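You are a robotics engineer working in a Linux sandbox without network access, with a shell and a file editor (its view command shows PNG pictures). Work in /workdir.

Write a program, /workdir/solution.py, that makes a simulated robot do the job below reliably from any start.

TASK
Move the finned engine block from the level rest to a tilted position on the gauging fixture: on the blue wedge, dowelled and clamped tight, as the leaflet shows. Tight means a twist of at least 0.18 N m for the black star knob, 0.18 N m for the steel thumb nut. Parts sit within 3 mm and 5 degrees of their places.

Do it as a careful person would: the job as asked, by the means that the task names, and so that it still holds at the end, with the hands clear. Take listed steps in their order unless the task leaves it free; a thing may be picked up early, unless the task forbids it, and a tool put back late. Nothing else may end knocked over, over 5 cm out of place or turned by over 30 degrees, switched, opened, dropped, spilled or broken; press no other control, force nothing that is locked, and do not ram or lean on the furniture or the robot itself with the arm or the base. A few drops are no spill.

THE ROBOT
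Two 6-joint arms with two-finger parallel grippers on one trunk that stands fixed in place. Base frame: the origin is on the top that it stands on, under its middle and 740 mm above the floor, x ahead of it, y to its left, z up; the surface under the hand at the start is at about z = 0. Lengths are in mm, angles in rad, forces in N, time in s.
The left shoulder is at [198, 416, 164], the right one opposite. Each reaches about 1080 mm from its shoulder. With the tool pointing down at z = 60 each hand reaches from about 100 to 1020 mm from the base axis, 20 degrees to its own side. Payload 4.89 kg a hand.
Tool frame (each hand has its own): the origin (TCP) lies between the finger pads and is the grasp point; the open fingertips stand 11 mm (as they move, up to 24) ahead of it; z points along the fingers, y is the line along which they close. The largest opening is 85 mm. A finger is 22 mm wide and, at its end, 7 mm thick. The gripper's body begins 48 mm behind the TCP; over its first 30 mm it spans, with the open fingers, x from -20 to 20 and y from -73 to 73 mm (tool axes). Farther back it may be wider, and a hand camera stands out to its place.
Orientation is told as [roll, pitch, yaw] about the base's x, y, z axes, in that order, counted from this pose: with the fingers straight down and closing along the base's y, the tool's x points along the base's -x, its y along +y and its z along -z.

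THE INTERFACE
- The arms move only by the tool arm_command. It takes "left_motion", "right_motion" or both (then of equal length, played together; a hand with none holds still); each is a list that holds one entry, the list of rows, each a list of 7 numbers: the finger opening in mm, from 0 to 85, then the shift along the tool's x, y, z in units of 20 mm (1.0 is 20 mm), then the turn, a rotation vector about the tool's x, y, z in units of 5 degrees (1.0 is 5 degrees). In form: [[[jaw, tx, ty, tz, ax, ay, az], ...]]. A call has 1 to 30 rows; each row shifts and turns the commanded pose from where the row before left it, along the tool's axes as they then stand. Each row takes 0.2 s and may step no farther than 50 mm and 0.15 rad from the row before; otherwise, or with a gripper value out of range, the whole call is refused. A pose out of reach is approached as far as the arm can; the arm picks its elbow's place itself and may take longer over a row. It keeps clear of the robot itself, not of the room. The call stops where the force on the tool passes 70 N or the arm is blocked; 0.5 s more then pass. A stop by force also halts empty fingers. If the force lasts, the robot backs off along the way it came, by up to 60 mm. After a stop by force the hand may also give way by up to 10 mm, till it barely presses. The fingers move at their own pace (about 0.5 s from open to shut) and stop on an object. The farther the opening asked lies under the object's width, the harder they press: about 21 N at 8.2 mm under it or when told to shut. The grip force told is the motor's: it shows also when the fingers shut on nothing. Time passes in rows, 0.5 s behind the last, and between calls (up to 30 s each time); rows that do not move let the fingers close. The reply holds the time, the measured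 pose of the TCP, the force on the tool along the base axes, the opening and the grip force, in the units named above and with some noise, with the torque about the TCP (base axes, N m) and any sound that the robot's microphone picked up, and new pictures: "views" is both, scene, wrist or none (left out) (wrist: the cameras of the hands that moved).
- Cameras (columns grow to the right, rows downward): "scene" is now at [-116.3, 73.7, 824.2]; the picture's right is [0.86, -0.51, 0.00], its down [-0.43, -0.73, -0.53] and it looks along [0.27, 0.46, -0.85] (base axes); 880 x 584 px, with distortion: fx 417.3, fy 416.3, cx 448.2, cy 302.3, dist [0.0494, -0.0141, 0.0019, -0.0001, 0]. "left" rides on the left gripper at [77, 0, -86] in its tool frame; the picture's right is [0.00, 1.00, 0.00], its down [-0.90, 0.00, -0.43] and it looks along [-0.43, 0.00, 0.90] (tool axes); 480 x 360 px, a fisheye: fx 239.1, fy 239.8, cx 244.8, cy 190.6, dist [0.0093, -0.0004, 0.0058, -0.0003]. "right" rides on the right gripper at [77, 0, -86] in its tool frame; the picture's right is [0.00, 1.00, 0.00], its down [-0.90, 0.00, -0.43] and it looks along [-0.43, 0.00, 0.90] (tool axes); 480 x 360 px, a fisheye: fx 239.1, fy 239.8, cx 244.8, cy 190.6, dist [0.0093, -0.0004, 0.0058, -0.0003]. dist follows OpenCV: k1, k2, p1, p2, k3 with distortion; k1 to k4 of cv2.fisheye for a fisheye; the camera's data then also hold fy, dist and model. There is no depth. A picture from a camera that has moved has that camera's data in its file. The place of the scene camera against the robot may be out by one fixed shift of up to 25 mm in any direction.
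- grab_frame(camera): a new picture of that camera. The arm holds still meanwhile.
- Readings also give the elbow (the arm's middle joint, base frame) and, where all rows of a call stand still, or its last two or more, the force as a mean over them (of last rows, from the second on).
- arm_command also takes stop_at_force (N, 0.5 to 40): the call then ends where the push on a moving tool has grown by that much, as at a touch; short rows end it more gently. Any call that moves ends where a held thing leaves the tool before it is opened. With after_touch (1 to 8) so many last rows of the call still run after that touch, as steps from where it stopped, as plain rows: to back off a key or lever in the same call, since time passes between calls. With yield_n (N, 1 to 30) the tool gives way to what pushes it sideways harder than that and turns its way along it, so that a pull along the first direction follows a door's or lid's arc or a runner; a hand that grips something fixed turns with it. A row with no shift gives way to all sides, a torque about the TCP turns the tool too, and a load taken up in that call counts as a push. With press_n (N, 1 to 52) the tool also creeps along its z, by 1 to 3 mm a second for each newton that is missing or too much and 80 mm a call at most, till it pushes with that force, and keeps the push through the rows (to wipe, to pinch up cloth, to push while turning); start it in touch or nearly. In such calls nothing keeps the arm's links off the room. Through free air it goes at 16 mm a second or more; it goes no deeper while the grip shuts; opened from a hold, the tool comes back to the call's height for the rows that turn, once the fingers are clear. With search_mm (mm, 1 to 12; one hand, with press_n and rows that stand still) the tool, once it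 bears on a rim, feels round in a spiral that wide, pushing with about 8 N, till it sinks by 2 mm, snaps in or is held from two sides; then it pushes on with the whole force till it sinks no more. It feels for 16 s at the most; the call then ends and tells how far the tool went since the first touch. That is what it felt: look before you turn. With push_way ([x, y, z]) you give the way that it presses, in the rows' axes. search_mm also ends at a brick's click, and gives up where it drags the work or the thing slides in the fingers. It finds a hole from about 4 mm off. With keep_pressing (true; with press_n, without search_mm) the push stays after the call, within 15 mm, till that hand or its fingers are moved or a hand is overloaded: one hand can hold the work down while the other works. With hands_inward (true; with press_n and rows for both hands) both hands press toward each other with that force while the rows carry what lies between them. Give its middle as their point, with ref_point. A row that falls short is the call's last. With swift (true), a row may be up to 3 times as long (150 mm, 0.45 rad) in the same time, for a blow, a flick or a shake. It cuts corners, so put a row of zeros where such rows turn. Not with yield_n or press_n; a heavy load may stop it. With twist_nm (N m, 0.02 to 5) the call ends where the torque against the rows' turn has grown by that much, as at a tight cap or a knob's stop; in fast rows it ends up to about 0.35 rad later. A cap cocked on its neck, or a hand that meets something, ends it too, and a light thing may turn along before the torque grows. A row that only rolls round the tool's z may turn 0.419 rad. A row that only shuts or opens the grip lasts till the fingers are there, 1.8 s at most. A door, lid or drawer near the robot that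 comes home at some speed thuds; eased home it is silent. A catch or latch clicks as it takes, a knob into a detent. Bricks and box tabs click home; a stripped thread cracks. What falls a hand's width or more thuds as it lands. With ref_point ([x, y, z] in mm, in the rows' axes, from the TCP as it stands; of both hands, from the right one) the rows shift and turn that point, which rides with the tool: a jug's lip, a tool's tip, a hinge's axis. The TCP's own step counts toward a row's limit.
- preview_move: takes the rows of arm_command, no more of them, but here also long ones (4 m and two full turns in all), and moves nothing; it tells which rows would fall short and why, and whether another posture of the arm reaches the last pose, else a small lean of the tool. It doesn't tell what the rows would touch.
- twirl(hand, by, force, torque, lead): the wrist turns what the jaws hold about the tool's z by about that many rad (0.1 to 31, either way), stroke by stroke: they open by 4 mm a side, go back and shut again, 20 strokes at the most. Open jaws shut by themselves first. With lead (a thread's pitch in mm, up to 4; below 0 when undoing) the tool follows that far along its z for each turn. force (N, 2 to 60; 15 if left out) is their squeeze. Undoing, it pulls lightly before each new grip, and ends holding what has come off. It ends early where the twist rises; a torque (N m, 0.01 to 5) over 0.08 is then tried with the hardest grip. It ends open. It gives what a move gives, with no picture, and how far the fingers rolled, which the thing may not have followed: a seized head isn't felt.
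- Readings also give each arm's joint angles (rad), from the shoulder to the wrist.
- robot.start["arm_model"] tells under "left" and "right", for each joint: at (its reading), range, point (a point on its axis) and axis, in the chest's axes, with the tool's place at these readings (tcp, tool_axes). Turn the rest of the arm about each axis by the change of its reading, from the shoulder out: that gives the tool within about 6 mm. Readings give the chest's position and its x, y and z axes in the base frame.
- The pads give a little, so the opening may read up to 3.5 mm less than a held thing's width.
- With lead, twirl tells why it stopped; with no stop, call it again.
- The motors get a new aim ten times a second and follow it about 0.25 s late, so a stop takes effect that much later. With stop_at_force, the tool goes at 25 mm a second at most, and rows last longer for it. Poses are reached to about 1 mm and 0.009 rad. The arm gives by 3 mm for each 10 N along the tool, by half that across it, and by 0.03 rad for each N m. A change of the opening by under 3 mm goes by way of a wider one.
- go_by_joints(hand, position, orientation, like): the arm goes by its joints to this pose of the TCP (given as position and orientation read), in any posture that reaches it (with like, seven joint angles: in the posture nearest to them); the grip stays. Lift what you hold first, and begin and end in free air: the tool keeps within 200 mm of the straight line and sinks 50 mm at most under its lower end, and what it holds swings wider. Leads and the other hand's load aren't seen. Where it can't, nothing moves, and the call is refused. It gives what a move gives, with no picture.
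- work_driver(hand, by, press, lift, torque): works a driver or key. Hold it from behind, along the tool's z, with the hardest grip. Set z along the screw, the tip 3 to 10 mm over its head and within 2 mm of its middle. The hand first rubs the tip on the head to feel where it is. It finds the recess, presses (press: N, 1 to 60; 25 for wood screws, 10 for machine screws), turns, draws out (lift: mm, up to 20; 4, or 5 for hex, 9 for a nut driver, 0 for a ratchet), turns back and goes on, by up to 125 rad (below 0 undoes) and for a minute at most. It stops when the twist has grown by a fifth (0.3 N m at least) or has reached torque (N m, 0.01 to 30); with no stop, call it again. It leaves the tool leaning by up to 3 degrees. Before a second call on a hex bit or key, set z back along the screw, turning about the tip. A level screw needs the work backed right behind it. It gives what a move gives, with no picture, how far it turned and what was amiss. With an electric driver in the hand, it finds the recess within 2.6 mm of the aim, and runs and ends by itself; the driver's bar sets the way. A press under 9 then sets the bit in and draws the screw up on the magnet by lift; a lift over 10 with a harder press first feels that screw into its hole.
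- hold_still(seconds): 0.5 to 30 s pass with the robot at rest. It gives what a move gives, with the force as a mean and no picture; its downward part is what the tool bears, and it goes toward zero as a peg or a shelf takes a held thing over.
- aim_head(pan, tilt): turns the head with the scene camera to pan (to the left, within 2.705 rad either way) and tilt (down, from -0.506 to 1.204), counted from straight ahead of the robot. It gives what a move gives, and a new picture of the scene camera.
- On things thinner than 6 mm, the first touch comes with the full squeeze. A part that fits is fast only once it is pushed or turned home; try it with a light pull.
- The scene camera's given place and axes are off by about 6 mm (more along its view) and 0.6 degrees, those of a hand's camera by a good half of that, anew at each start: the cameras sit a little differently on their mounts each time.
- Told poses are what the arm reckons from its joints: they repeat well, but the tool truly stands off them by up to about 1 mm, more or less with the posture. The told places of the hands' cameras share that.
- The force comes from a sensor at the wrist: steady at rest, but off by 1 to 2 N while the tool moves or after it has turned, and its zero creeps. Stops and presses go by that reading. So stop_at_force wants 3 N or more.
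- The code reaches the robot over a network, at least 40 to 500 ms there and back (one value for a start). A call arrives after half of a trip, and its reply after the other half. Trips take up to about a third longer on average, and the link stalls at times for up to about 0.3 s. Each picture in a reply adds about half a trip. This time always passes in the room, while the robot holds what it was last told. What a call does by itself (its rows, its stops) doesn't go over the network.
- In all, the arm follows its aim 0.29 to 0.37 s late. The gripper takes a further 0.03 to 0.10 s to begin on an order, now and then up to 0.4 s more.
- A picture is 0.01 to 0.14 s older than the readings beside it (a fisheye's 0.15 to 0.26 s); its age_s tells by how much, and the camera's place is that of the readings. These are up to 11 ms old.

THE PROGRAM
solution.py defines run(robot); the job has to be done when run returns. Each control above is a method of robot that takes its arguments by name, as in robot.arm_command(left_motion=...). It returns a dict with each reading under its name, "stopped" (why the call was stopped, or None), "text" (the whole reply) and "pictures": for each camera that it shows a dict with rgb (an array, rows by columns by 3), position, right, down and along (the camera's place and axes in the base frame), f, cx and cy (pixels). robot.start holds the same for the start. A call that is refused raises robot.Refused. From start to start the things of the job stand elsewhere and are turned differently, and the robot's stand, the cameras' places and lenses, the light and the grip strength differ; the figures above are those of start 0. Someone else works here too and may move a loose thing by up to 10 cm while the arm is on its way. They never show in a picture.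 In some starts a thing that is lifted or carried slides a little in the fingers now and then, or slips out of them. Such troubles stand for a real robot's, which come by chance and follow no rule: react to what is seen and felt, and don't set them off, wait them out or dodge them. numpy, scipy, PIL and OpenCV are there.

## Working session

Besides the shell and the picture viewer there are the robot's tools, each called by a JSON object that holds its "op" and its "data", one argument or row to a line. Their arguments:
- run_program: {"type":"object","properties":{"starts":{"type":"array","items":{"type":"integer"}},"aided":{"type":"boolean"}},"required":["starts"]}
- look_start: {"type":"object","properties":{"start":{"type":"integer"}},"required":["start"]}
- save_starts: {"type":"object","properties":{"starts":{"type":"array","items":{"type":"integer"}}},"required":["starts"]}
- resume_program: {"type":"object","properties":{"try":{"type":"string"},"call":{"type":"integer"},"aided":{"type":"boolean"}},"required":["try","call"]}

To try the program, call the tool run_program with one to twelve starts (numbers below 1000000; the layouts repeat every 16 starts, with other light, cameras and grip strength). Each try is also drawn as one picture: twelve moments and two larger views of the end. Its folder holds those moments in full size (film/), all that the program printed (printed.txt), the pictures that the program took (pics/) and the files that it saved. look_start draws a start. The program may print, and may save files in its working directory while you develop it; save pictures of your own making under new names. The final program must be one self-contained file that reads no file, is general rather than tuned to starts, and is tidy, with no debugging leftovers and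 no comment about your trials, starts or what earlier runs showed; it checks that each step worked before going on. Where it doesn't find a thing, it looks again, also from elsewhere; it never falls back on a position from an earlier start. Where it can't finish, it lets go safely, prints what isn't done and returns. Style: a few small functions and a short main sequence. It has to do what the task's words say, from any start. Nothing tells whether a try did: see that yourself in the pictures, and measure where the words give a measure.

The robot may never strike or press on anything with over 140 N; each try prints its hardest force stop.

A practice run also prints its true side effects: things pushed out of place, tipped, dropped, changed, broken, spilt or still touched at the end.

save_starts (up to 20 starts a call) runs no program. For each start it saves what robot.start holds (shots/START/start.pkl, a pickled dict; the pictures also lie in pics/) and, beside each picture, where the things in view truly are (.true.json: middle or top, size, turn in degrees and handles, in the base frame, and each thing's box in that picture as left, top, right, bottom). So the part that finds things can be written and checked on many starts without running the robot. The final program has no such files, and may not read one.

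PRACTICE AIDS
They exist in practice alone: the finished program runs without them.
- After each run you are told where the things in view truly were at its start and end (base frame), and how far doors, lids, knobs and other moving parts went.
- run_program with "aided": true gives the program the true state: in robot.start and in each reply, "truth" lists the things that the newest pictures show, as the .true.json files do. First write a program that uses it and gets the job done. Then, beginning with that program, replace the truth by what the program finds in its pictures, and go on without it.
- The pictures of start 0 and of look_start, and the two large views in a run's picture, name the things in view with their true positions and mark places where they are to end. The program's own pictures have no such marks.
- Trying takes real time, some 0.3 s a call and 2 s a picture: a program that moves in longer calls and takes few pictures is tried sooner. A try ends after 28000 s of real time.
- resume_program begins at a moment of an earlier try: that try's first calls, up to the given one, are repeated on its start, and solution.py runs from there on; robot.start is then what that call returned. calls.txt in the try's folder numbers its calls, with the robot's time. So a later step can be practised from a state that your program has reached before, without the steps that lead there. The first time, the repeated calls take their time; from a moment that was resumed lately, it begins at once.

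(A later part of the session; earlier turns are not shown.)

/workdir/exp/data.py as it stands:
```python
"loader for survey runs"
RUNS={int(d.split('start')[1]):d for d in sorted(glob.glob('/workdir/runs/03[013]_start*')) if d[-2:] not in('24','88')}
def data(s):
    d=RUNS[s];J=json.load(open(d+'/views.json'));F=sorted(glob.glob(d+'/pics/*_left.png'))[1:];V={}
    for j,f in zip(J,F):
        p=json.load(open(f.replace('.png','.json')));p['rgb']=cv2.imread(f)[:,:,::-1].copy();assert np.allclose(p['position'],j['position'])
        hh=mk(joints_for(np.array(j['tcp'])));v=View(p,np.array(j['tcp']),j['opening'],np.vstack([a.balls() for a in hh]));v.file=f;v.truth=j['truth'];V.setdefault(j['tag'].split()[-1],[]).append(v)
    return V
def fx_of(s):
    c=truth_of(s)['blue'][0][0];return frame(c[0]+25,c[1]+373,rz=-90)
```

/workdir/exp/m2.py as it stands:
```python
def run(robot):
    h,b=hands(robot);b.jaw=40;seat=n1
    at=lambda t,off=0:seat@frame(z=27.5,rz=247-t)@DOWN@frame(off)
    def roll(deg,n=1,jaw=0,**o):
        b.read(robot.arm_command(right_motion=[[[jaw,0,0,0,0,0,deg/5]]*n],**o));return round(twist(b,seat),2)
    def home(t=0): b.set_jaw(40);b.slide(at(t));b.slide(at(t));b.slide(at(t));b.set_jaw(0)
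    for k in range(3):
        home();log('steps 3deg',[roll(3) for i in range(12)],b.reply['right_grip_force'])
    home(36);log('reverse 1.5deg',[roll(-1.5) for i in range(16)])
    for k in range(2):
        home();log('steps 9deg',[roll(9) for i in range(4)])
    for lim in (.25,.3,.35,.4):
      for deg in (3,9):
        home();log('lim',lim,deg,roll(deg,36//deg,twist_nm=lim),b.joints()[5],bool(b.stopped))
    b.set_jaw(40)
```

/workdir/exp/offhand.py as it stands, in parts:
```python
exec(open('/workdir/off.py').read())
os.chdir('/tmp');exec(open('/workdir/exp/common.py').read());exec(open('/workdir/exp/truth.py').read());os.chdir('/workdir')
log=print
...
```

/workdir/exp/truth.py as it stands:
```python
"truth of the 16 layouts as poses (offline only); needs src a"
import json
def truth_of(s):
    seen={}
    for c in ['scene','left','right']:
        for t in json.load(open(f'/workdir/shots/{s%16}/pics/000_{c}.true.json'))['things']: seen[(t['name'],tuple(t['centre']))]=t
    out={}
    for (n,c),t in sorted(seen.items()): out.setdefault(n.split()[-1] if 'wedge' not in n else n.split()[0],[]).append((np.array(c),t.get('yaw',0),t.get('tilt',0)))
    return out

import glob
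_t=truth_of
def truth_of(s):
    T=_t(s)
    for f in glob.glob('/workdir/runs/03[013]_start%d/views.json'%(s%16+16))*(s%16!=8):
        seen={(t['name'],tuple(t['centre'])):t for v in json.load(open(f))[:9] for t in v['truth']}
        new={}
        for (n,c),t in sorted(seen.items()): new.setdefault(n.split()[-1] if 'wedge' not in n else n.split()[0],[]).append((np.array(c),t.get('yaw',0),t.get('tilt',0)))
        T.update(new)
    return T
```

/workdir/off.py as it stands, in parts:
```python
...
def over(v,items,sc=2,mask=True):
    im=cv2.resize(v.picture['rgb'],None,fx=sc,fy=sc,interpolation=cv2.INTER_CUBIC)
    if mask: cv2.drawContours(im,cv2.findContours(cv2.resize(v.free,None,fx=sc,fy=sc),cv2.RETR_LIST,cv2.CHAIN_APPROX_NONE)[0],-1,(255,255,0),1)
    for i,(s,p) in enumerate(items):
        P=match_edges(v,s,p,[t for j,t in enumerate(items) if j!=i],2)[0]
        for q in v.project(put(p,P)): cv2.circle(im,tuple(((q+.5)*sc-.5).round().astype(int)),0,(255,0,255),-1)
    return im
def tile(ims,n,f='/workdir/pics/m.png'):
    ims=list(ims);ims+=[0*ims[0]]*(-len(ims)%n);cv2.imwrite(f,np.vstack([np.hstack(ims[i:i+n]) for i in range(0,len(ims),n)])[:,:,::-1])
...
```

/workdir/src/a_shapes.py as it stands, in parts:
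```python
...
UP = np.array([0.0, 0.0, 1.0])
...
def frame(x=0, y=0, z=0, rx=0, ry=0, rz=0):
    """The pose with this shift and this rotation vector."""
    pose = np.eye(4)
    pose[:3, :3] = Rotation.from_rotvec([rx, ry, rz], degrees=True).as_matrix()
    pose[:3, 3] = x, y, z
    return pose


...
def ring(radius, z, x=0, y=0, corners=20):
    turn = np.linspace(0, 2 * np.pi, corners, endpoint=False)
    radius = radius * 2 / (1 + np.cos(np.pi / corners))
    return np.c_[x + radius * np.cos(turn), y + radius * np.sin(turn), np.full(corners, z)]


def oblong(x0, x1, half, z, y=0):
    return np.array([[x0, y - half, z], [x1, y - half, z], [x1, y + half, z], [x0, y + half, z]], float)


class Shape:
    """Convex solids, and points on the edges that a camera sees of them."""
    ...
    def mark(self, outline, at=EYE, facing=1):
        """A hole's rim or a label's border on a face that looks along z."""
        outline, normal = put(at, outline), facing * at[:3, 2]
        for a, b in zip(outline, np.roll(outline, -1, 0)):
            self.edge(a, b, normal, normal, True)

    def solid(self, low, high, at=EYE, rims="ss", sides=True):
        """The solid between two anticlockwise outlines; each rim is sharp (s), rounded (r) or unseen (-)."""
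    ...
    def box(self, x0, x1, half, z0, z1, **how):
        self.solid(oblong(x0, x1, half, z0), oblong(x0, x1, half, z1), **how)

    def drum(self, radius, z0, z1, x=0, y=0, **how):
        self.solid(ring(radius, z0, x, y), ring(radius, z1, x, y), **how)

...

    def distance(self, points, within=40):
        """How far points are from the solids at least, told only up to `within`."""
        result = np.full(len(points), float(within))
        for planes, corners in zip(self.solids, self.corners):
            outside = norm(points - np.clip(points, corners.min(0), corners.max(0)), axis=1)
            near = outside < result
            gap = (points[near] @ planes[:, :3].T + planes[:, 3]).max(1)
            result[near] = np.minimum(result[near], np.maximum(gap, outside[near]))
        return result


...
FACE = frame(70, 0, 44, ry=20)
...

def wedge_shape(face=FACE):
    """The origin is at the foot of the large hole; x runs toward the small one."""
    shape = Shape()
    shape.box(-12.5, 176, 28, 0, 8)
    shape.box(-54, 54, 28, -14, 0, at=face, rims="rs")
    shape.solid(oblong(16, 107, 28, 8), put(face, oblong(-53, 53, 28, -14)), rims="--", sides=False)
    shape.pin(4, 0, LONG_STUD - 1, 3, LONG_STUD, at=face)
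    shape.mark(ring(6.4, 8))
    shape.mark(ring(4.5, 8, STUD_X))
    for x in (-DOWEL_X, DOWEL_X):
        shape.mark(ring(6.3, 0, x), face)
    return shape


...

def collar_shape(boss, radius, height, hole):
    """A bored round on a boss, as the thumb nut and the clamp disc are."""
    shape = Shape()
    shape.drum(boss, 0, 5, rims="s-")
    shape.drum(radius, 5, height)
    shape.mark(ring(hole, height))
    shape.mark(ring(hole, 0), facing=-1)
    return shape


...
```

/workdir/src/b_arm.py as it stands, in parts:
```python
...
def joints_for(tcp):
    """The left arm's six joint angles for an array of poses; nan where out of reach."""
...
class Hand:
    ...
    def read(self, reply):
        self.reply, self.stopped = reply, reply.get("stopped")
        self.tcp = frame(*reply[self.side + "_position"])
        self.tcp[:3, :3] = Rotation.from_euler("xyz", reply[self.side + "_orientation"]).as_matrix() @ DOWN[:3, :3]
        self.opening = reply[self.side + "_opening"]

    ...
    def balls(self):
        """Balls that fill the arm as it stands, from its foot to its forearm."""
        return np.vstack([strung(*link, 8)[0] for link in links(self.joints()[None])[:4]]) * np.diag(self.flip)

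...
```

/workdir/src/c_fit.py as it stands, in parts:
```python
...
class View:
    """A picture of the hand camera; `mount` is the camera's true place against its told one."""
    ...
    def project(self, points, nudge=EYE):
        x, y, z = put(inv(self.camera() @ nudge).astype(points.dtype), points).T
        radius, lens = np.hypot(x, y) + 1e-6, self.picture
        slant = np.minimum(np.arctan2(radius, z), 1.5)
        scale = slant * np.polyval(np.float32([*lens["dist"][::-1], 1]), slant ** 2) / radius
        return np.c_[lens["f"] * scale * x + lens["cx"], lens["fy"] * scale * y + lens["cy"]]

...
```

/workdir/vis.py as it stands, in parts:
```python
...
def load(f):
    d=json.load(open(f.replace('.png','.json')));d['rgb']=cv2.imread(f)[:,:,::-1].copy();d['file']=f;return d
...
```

View /workdir/pics/m.png

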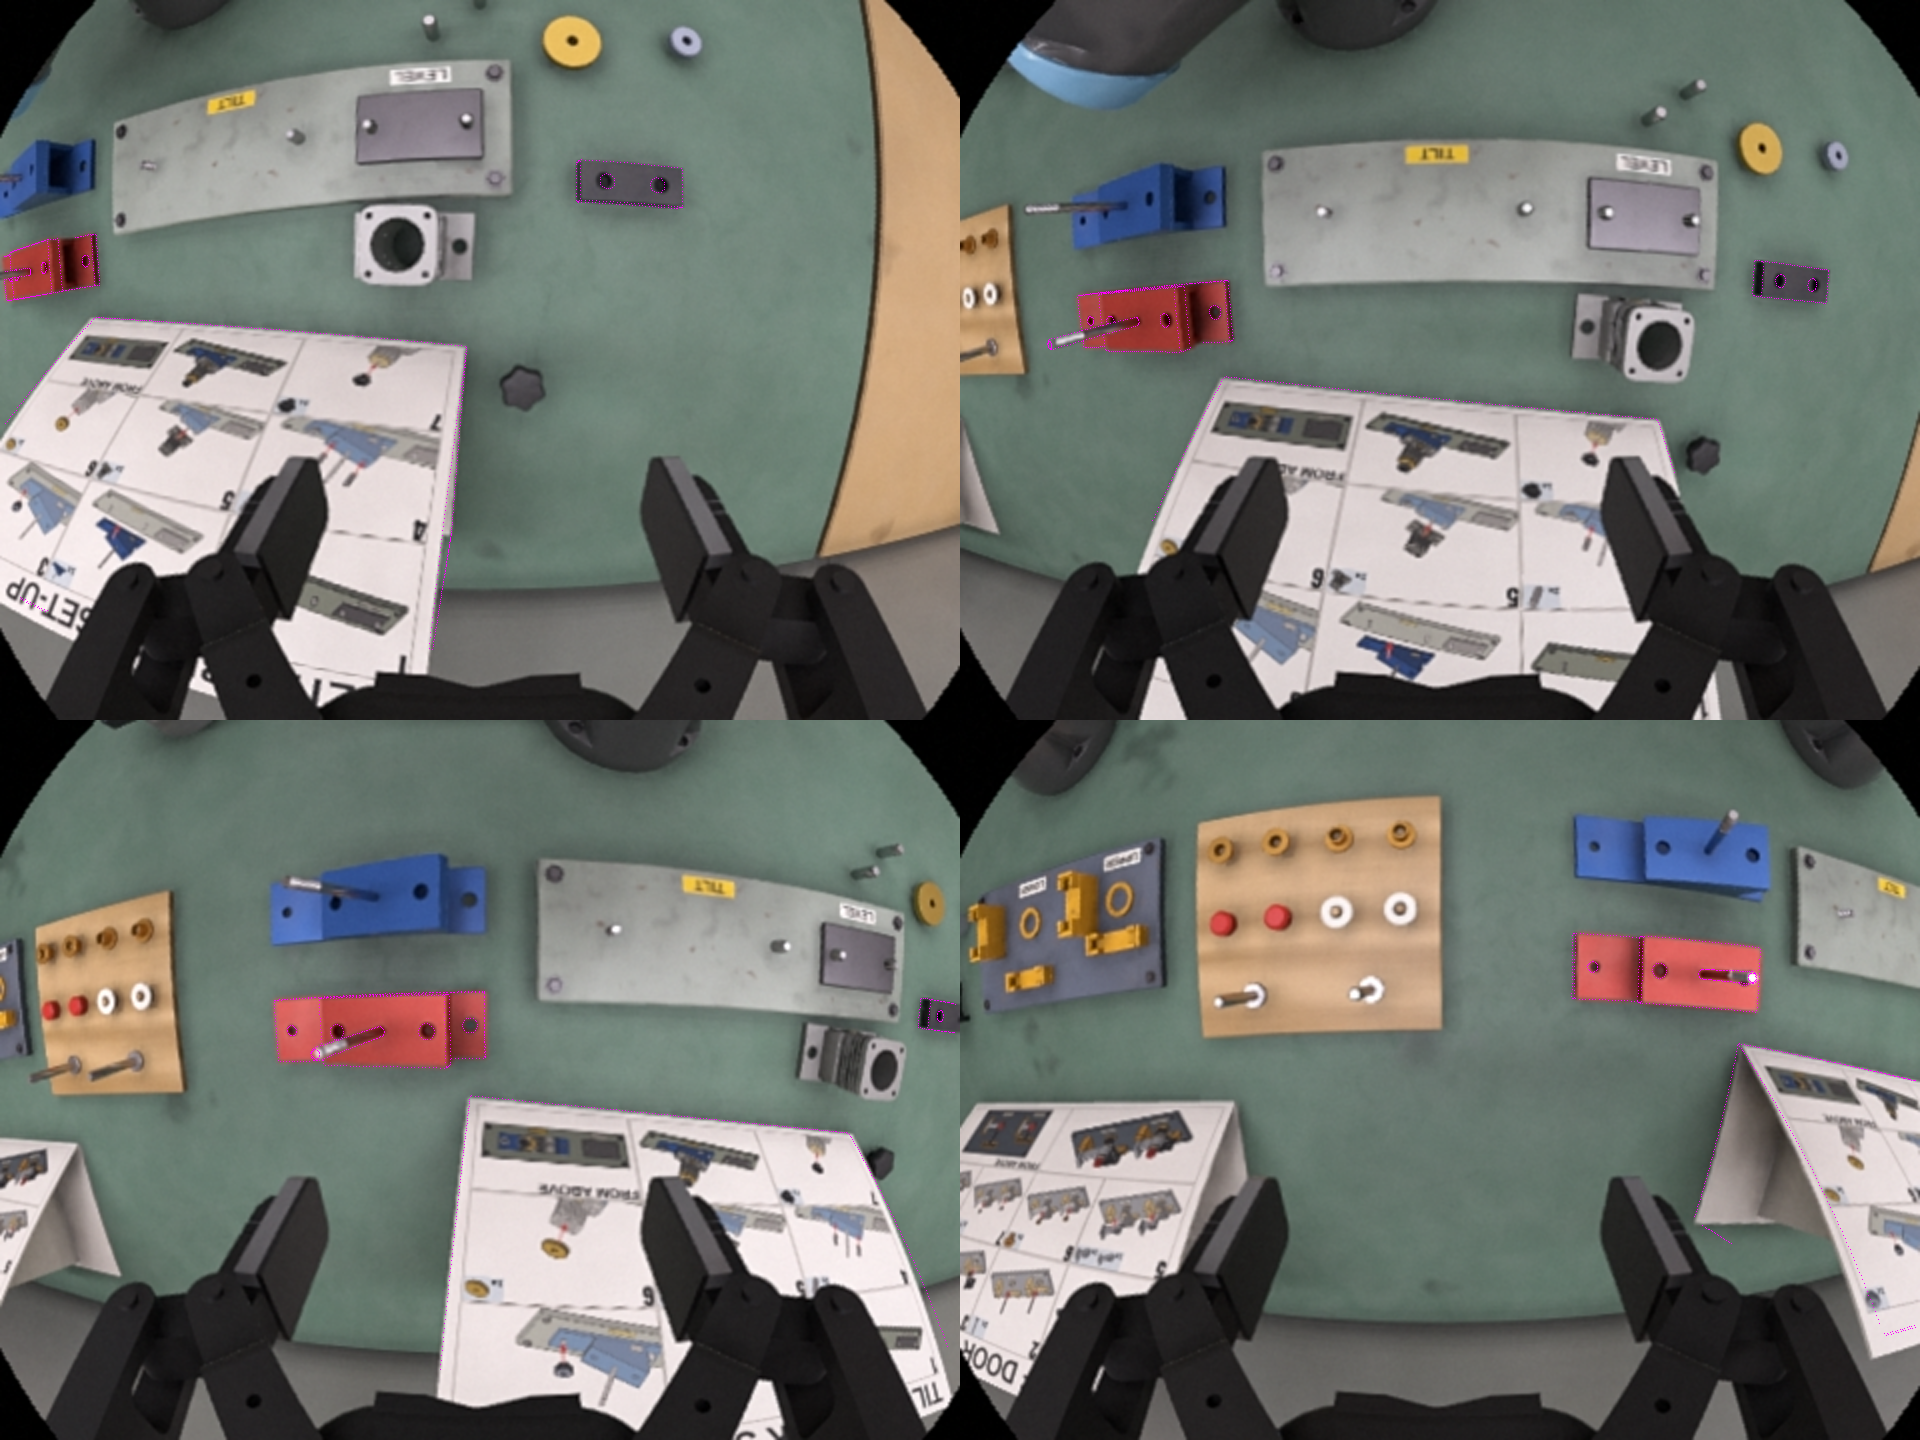

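```bash
cd /workdir; cat exp/m3.py; echo; cat runs/025_start2/log.txt | cut -c1-260 | tail -32; cat runs/025_start2/printed.txt | tail -20; cat runs/028_start2/log.txt | cut -c1-220 | tail -14
```

```text
def run(robot):
    h,b=hands(robot)
    b.jaw=29
    go(b,frame(380,-60,330,rz=90)@DOWN,[]);log(b.tcp)
    T=frame(380,75,460)@frame(rx=-60)@DOWN@frame(rz=90)
    log(T,joints_for(T))
    go(h,frame(y=120)@T,[]);h.slide(T)
    for t in (90,45,0,-45,-90):
        b.slide(frame(380,-60,330,rz=t)@DOWN,degrees=8);h.snap();log(t,b.tcp.tolist())

steps 3deg [0.1, 0.11, 0.04, 0.11, 0.14, 0.16, 0.2, 0.25, 0.3, 0.32, 0.3, 0.24] 19.9
steps 3deg [0.28, 0.28, 0.24, 0.21, 0.17, 0.13, 0.08, 0.08, 0.04, 0.22, 0.33, 0.28] 19.6
steps 3deg [0.31, 0.28, 0.25, 0.22, 0.2, 0.17, 0.14, 0.1, 0.04, 0.15, 0.25, 0.32] 19.5
reverse 1.5deg [-0.01, -0.13, -0.21, -0.2, -0.3, -0.34, -0.19, -0.27, -0.22, -0.17, -0.22, -0.18, -0.16, -0.19, -0.18, -0.14]
steps 9deg [0.24, 0.14, 0.14, 0.27]
steps 9deg [0.23, 0.14, 0.03, 0.27]
lim 0.25 3 -0.17 -1.564 True
lim 0.25 9 -0.07 -1.56 True
lim 0.3 3 -0.15 -1.555 True
lim 0.3 9 -0.02 -1.517 True
lim 0.35 3 0.28 -0.977 False
lim 0.35 9 0.29 -0.984 False
lim 0.4 3 0.29 -0.972 False
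lim 0.4 9 0.29 -0.981 False
stroke 5 -0.003 1.17 t537 r155 [-0.87 -0.4  35.45] F [0.03 0.1  0.22] M [-0.009, 0.0, -0.003] jaw 50.3 0.1  
stroke 6 -0.016 1.17 t544 r164 [-0.81 -0.5  35.26] F [-0.01  0.1   0.32] M [-0.015, -0.01, -0.016] jaw 50.3 0.0  
stroke 7 0.001 1.18 t550 r172 [-1.1  -0.3  35.47] F [-0.18 -0.2  -0.38] M [0.032, -0.02, 0.001] jaw 50.3 0.0  
stroke 8 0.006 1.18 t556 r183 [-0.78 -0.3  35.48] F [-0.39  0.1   0.5 ] M [-0.013, -0.07, 0.006] jaw 49.6 0.1  
stroke 9 0.006 1.17 t563 r195 [-0.93 -0.5  35.32] F [ 0.13  0.1  -0.06] M [-0.013, 0.01, 0.006] jaw 49.6 0.2  
stroke 10 -0.005 1.18 t570 r206 [-0.93 -0.5  35.32] F [-0.15  0.3  -0.16] M [-0.041, -0.02, -0.004] jaw 49.6 0.0  
stroke 11 0.001 1.17 t576 r214 [-0.99 -0.4  35.19] F [-0.07 -0.2   0.19] M [0.032, -0.01, 0.001] jaw 49.6 0.1  
stroke 12 -0.163 0.89 t577 r217 [-0.62  0.2  35.33] F [ 1.24  1.7  -0.19] M [-0.122, -0.03, -0.162] jaw 38.8 19.9 stopped in row 4 (left hand): the torque grew by the amount asked; the commanded pose is now the measured 
shut t583 r228 [ 0.07  0.4  35.79] F [-2.13  1.4  -0.88] M [-0.185, -0.12, -0.078] jaw 38.1 19.8  
steps -0.009 [0.219, 0.272, 0.283, 0.276, 0.387, 0.404] 37.6
shut t594 r246 [ 0.2   0.2  36.58] F [0.4  7.2  0.36] M [-0.274, 0.01, -0.153] jaw 38.8 20.4  
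steps -0.009 [0.425] 38.8
shut t600 r254 [ 0.29  0.1  35.76] F [-0.68 -2.2   0.39] M [0.237, -0.05, 0.108] jaw 38.8 20.1  
steps 0.003 [0.395, 0.404] 38.8
```

```bash
cd /workdir; grep -n "def run" -A22 exp/m2.py exp/m4.py | cut -c1-240 | head -70; cat runs/024_start2/log.txt | cut -c1-250 | tail -22; ls runs/025_start2 runs/028_start2; cat runs/026_start2/log.txt | cut -c1-200 | head -20
```

```text
exp/m2.py:1:def run(robot):
exp/m2.py-2-    h,b=hands(robot);b.jaw=40;seat=n1
exp/m2.py-3-    at=lambda t,off=0:seat@frame(z=27.5,rz=247-t)@DOWN@frame(off)
exp/m2.py-4-    def roll(deg,n=1,jaw=0,**o):
exp/m2.py-5-        b.read(robot.arm_command(right_motion=[[[jaw,0,0,0,0,0,deg/5]]*n],**o));return round(twist(b,seat),2)
exp/m2.py-6-    def home(t=0): b.set_jaw(40);b.slide(at(t));b.slide(at(t));b.slide(at(t));b.set_jaw(0)
exp/m2.py-7-    for k in range(3):
exp/m2.py-8-        home();log('steps 3deg',[roll(3) for i in range(12)],b.reply['right_grip_force'])
exp/m2.py-9-    home(36);log('reverse 1.5deg',[roll(-1.5) for i in range(16)])
exp/m2.py-10-    for k in range(2):
exp/m2.py-11-        home();log('steps 9deg',[roll(9) for i in range(4)])
exp/m2.py-12-    for lim in (.25,.3,.35,.4):
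exp/m2.py-13-      for deg in (3,9):
exp/m2.py-14-        home();log('lim',lim,deg,roll(deg,36//deg,twist_nm=lim),b.joints()[5],bool(b.stopped))
exp/m2.py-15-    b.set_jaw(40)
--
exp/m4.py:19:def run(robot):
exp/m4.py-20-    h,b=hands(robot);b.jaw=40
exp/m4.py-21-    b.slide(b.tcp@frame(z=-110));go(b,folded(b,1),TH)
exp/m4.py-22-    F=w1@FACE;d1,d2,bl=frame(163,714),frame(195,674),frame(384,658,rz=87);s1,s2=F@frame(-39,0,-16),F@frame(39,0,-16)
exp/m4.py-23-    move(h,DOWEL,d2,s1,TH+[(DOW,d1),(BLK,bl)],8)
exp/m4.py-24-    move(h,DOWEL,d1,s2,TH+[(DOW,s1),(BLK,bl)],8)
exp/m4.py-25-    move(h,BLOCK,bl,F,TH+[(DOW,s1),(DOW,s2)],8)
exp/m4.py-26-    move(h,DISC,frame(205,791),F@frame(z=73),TH+[(BLK,F)],5)
exp/m4.py-27-    move(h,KNOB,frame(504,749),F@frame(z=88),TH+[(BLK,F),(DISC.shape,F@frame(z=73))])
   > fingers rolled: 0.628 strokes: 1
stroke 23 -0.229 -1.54 t310 r223 [ 2.42  5.31 27.8 ] F [0.2 0.8 0.4] M [-0.02, 0.06, -0.23] jaw 28.7 19.9 stopped in row 3 (right hand): the torque grew by the amount asked; the commanded pose is now the measured one 
twirl from -1.57 to -0.95 t328 r239 [-0.28  0.11 27.3 ] F [ 0.6 -0.3 -0.1] M [0.03, 0.08, 0.0] jaw 44.4 0.1  
   > fingers rolled: 0.628 strokes: 2
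stroke 24 0.017 -1.50 t334 r244 [ 3.02  6.11 27.  ] F [-0.6  1.1  0.4] M [-0.04, 0.03, 0.01] jaw 29.2 18.7 stopped in row 3 (right hand): the torque grew by the amount asked; the commanded pose is now the measured one 
twirl from -1.56 to -0.95 t353 r260 [-0.38 -0.19 27.4 ] F [ 0.1 -0.3 -0.2] M [0.03, -0.01, -0.01] jaw 44.4 0.0  
   > fingers rolled: 0.628 strokes: 2
stroke 25 -0.009 -1.51 t358 r265 [ 3.32  6.11 27.4 ] F [-0.3 -0.2  0.7] M [0.07, -0.04, -0.01] jaw 29.2 19.2 stopped in row 3 (right hand): the torque grew by the amount asked; the commanded pose is now the measured one 
twirl from -1.56 to -0.95 t377 r279 [ 0.52  0.51 27.3 ] F [-0.  -0.4 -0.2] M [0.05, -0.01, 0.0] jaw 44.4 0.0  
   > fingers rolled: 0.628 strokes: 2
stroke 26 -0.260 -1.53 t382 r283 [ 2.52  5.21 27.4 ] F [-0.1 -0.2 -0.4] M [0.06, 0.01, -0.26] jaw 28.7 19.7 stopped in row 2 (right hand): the torque grew by the amount asked; the commanded pose is now the measured one 
twirl from -1.57 to -0.96 t401 r305 [-0.28  0.61 27.8 ] F [ 0.2 -0.  -0.4] M [-0.01, 0.03, -0.01] jaw 44.4 0.2  
   > fingers rolled: 0.628 strokes: 2
stroke 27 0.009 -1.50 t407 r310 [ 2.42  4.71 27.2 ] F [-1.4  1.  -0.1] M [0.09, 0.03, 0.0] jaw 29.2 19.3 stopped in row 3 (right hand): the torque grew by the amount asked; the commanded pose is now the measured one 
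twirl from -1.57 to -0.97 t426 r325 [ 0.62  0.21 27.4 ] F [ 0.1  0.1 -0.7] M [-0.03, 0.0, 0.0] jaw 44.4 0.0  
   > fingers rolled: 0.628 strokes: 2
stroke 28 0.022 -1.46 t431 r330 [ 2.92  5.11 27.4 ] F [-1.3  1.8 -0.6] M [-0.01, 0.05, 0.01] jaw 29.2 19.8 stopped in row 3 (right hand): the torque grew by the amount asked; the commanded pose is now the measured one 
twirl from -1.56 to -0.95 t450 r346 [-0.18  0.41 27.7 ] F [ 0.7 -0.2  0.1] M [0.02, 0.08, -0.01] jaw 44.4 0.0  
   > fingers rolled: 0.628 strokes: 2
stroke 29 -0.085 -1.49 t456 r351 [ 2.12  4.21 27.9 ] F [-0.8  0.7  0.2] M [0.08, 0.04, -0.09] jaw 29.2 19.6 stopped in row 3 (right hand): the torque grew by the amount asked; the commanded pose is now the measured one 
twirl from -1.56 to -0.95 t475 r368 [-0.38  0.41 27.5 ] F [ 0.2 -0.8 -0.3] M [0.12, -0.0, 0.0] jaw 44.4 0.0  
   > fingers rolled: 0.628 strokes: 2
runs/025_start2:
calls.txt
film
film.png
log.txt
printed.txt
solution.py

runs/028_start2:
calls.txt
film
film.png
log.txt
pics
printed.txt
solution.py
go 27 [ 0.77  1.25  0.79 -0.   -0.11 -0.11] 
dowel [(20.3, 0.3), (18.8, 1.2), (18.5, 1.3), (16.9, 2.2), (16.7, 2.8), (14.7, 3.8)]
go 30 [-0.28 -0.19 -0.58  0.29  0.08 -0.05] 
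down t368 r293 [-0.81  0.39 -0.41] F [-0.29  0.2  -0.36] M [0.045, 0.056, -0.002] jaw 28.4 0.1  
shut t369 r294 [-0.77  0.25 -0.4 ] F [-0.05  0.19 -0.42] M [0.035, 0.002, 0.006] jaw 12.1 19.6  
lifted 0.8 t372 r299 [196.6 676.4  87.4] F [-0.3  0.5 -0.5] M [-0.08, -0.04, 0.01] jaw 12.1 19.9  
go 14 [ 0.73 -0.17  0.1  -0.1  -0.11 -0.07] 
over t378 r308 [-0.29 -0.22 19.49] F [ 0.67 -0.6   0.78] M [0.111, 0.13, -0.013] jaw 12.1 19.8  
touch t380 r312 [-0.56  0.48  3.85] F [-0.04 -0.1   0.41] M [0.044, -0.02, 0.026] jaw 12.1 20.4 stopped in row 6 (left hand): the force on the tool changed by as much as was asked; the commanded pose 
press t382 r314 [-0.49  0.58  3.66] F [-0.2  -0.8   8.44] M [-0.013, 0.03, 0.006] jaw 12.1 19.2  
open t384 r318 [-0.49  0.58  3.66] F [-0.09  0.1  -0.03] M [-0.019, -0.03, -0.007] jaw 24.0 0.0  
dowel [(19.4, 0.3), (18.6, 1.2), (18.1, 1.3), (17.2, 2.2), (16.7, 2.8), (14.9, 3.8)]
go 9 [ 0.66  0.3  -0.31  0.21  0.2   0.11] 
down t393 r329 [-0.07 -0.4   0.44] F [-0.06  0.1  -0.21] M [0.031, 0.01, -0.005] jaw 28.1 0.1  
shut t394 r330 [-0.05 -0.4   0.34] F [ 0.32  0.2  -0.65] M [0.049, -0.03, 0.009] jaw 12.1 19.8  
lifted 0.8 t397 r334 [166.2 714.   87.2] F [-0.2  0.4 -0.6] M [-0.08, -0.02, 0.0] jaw 12.1 20.2  
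go 22 [-0.83 -0.24  1.14 -0.1   0.16  0.03] 
over t404 r344 [ 0.34 -0.2  19.19] F [ 1.48 -0.7  -2.02] M [-0.025, 0.25, -0.02] jaw 12.1 20.0  
touch t406 r348 [-0.11  0.1   4.34] F [ 0.01 -0.2   0.85] M [-0.105, 0.01, 0.026] jaw 12.1 19.7 stopped in row 6 (left hand): the force on the tool changed by as much as was asked; the commanded pose 
press t408 r351 [0.02 0.4  4.28] F [ 0.25 -3.4   8.07] M [-0.15, -0.02, 0.031] jaw 12.1 19.7  
```

```bash
cd /workdir; cp -r src /workdir/exp/src_old
python3 - <<'E'
import re
p='/workdir/src/a_shapes.py';s=open(p).read()
a=s.index('def collar_shape')
s=s[:a]+'''def collar_shape(boss, shoulder, radius, height, hole):
    """A bored round on a boss, as the thumb nut and the clamp disc are."""
    shape = Shape()
    shape.drum(boss, 0, shoulder, rims="s-")
    shape.drum(radius, shoulder, height)
    shape.mark(ring(hole, height))
    shape.mark(ring(hole, 0), facing=-1)
    return shape


def knob_shape():
    shape = Shape()
    star = ring(1, 0, corners=24) * (18 + 1.7 * np.cos(np.arange(24) * np.pi / 2))[:, None]
    shape.drum(11, 0, 15.3, rims="s-")
    shape.solid(star + 15.3 * UP, star + 27.3 * UP)
    shape.mark(ring(4, 0), facing=-1)
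    return shape


def dowel_shape():
    shape = Shape()
    shape.drum(5.8, 3.5, 32.7, rims="rr")
    shape.solid(ring(5.8, 32.7), ring(4.3, 36.2), rims="-s")
    shape.solid(ring(4.3, 0), ring(5.8, 3.5), rims="s-")
    return shape


def holder_shape():
    shape = Shape()
    shape.box(-45, 45, 17, 0, 16)
    for x in (-23, 23):
        shape.mark(ring(6.4, 16, x))
    return shape


def leaflet_shape():
    shape = Shape()
    shape.solid(oblong(-96, 96, 210, 0), oblong(43, 47, 210, 265))
    return shape


'''
s=s.replace('''    def distance(self, points, within=40):
        """How far''','''    def middle(self):
        corners = np.vstack(self.corners)
        return (corners.min(0) + corners.max(0)) / 2

    def distance(self, points, within):
        """How far''')
s=s.replace('''def wedge_shape(face=FACE):''','''def wedge_shape(face):''')
open(p,'w').write(s)
E
cat > /tmp/t4.py <<'E'
import os;os.environ['SRC']='abc'
exec(open('/workdir/off.py').read());exec(open('/workdir/exp/truth.py').read())
exec(open('/workdir/exp/data.py').read().replace("hh=mk(joints_for(np.array(j['tcp'])));","").replace("np.vstack([a.balls() for a in hh])","[]"))
import pickle;M=pickle.load(open('/workdir/exp/mounts.pkl','rb'))
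ims=[]
for s in M:
    V=data(s);View.mount,f=M[s];T=truth_of(s);out=[]
    for key,shs in (('nut',[collar_shape(9,8,r,18.3,3.7) for r in (14.1,14.4)]),('disc',[collar_shape(18.5,6.5,24.7,14.8,4.2)]),('knob',[knob_shape()]),('dowel',[dowel_shape()])):
        for v in V.get(key,[])[:1]:
            c=min(T[key],key=lambda t:norm(t[0][:2]-v.tcp[:2,3]))
            for sh in shs:
                R=[fit(sh,frame(*c[0][:2],rz=y),[v],(3,3,.3,.1,.1,10)) for y in ((0,20,40) if key=='knob' else (0,))];p,q=max(R,key=lambda r:r[1])
                p2,q2=fit(sh,p,[v],(3,3,4,3,3,5))
                out.append('%s %.2f dz %.1f'%(key,q,p2[2,3]))
            px=v.project(p[None,:3,3]+8*UP)[0].astype(int)
            if 45<px[1]<300: ims.append(over(v,[(sh,p)],3,False)[3*px[1]-135:3*px[1]+135,3*px[0]-135:3*px[0]+135])
    print(s,' | '.join(out))
tile([i for i in ims if i.shape[:2]==(270,270)][:20],5)
E
python3 /tmp/t4.py
```

```text
16 nut 0.41 dz 2.6 | nut 0.43 dz 3.7 | disc 0.75 dz 0.6 | knob 0.43 dz -5.2 | dowel 0.56 dz 0.1
17 nut 0.56 dz -2.7 | nut 0.55 dz -2.8 | disc 0.91 dz 0.8 | knob 0.62 dz 0.1 | dowel 0.71 dz 0.9
18 nut 0.61 dz -2.3 | nut 0.47 dz 0.8 | disc 0.73 dz -1.2 | knob 0.54 dz 0.2 | dowel 0.86 dz -0.2
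19 nut 0.57 dz 2.9 | nut 0.65 dz 0.7 | disc 0.83 dz -0.5 | knob 0.53 dz 0.2 | dowel 0.92 dz 0.0
20 nut 0.49 dz 3.5 | nut 0.66 dz 1.4 | disc 0.69 dz -3.1 | knob 1.00 dz -5.2 | dowel 0.92 dz -0.2
22 nut 0.52 dz 3.2 | nut 0.59 dz 1.9 | disc 0.70 dz -0.8 | knob 0.53 dz -0.6 | dowel 0.90 dz -0.8
26 nut 0.70 dz -1.3 | nut 0.51 dz -3.4 | disc 0.87 dz -0.4 | knob 0.55 dz 0.4 | dowel 0.87 dz 0.6
27 nut 0.40 dz 5.7 | nut 0.56 dz 3.5 | disc 0.84 dz -0.4 | knob 0.57 dz -0.3 | dowel 0.81 dz -1.0
28 nut 0.59 dz 2.1 | nut 0.59 dz 0.6 | disc 0.87 dz -0.9 | knob 0.50 dz -0.8 | dowel 0.94 dz -0.1
31 nut 0.57 dz 3.6 | nut 0.52 dz 2.0 | disc 0.71 dz -2.4 | knob 0.49 dz -3.9 | dowel 0.87 dz 0.6
21 nut 0.75 dz -2.3 | nut 0.49 dz -4.1 | disc 0.76 dz -2.8 | knob 0.53 dz -4.0 | dowel 0.88 dz -0.4
```

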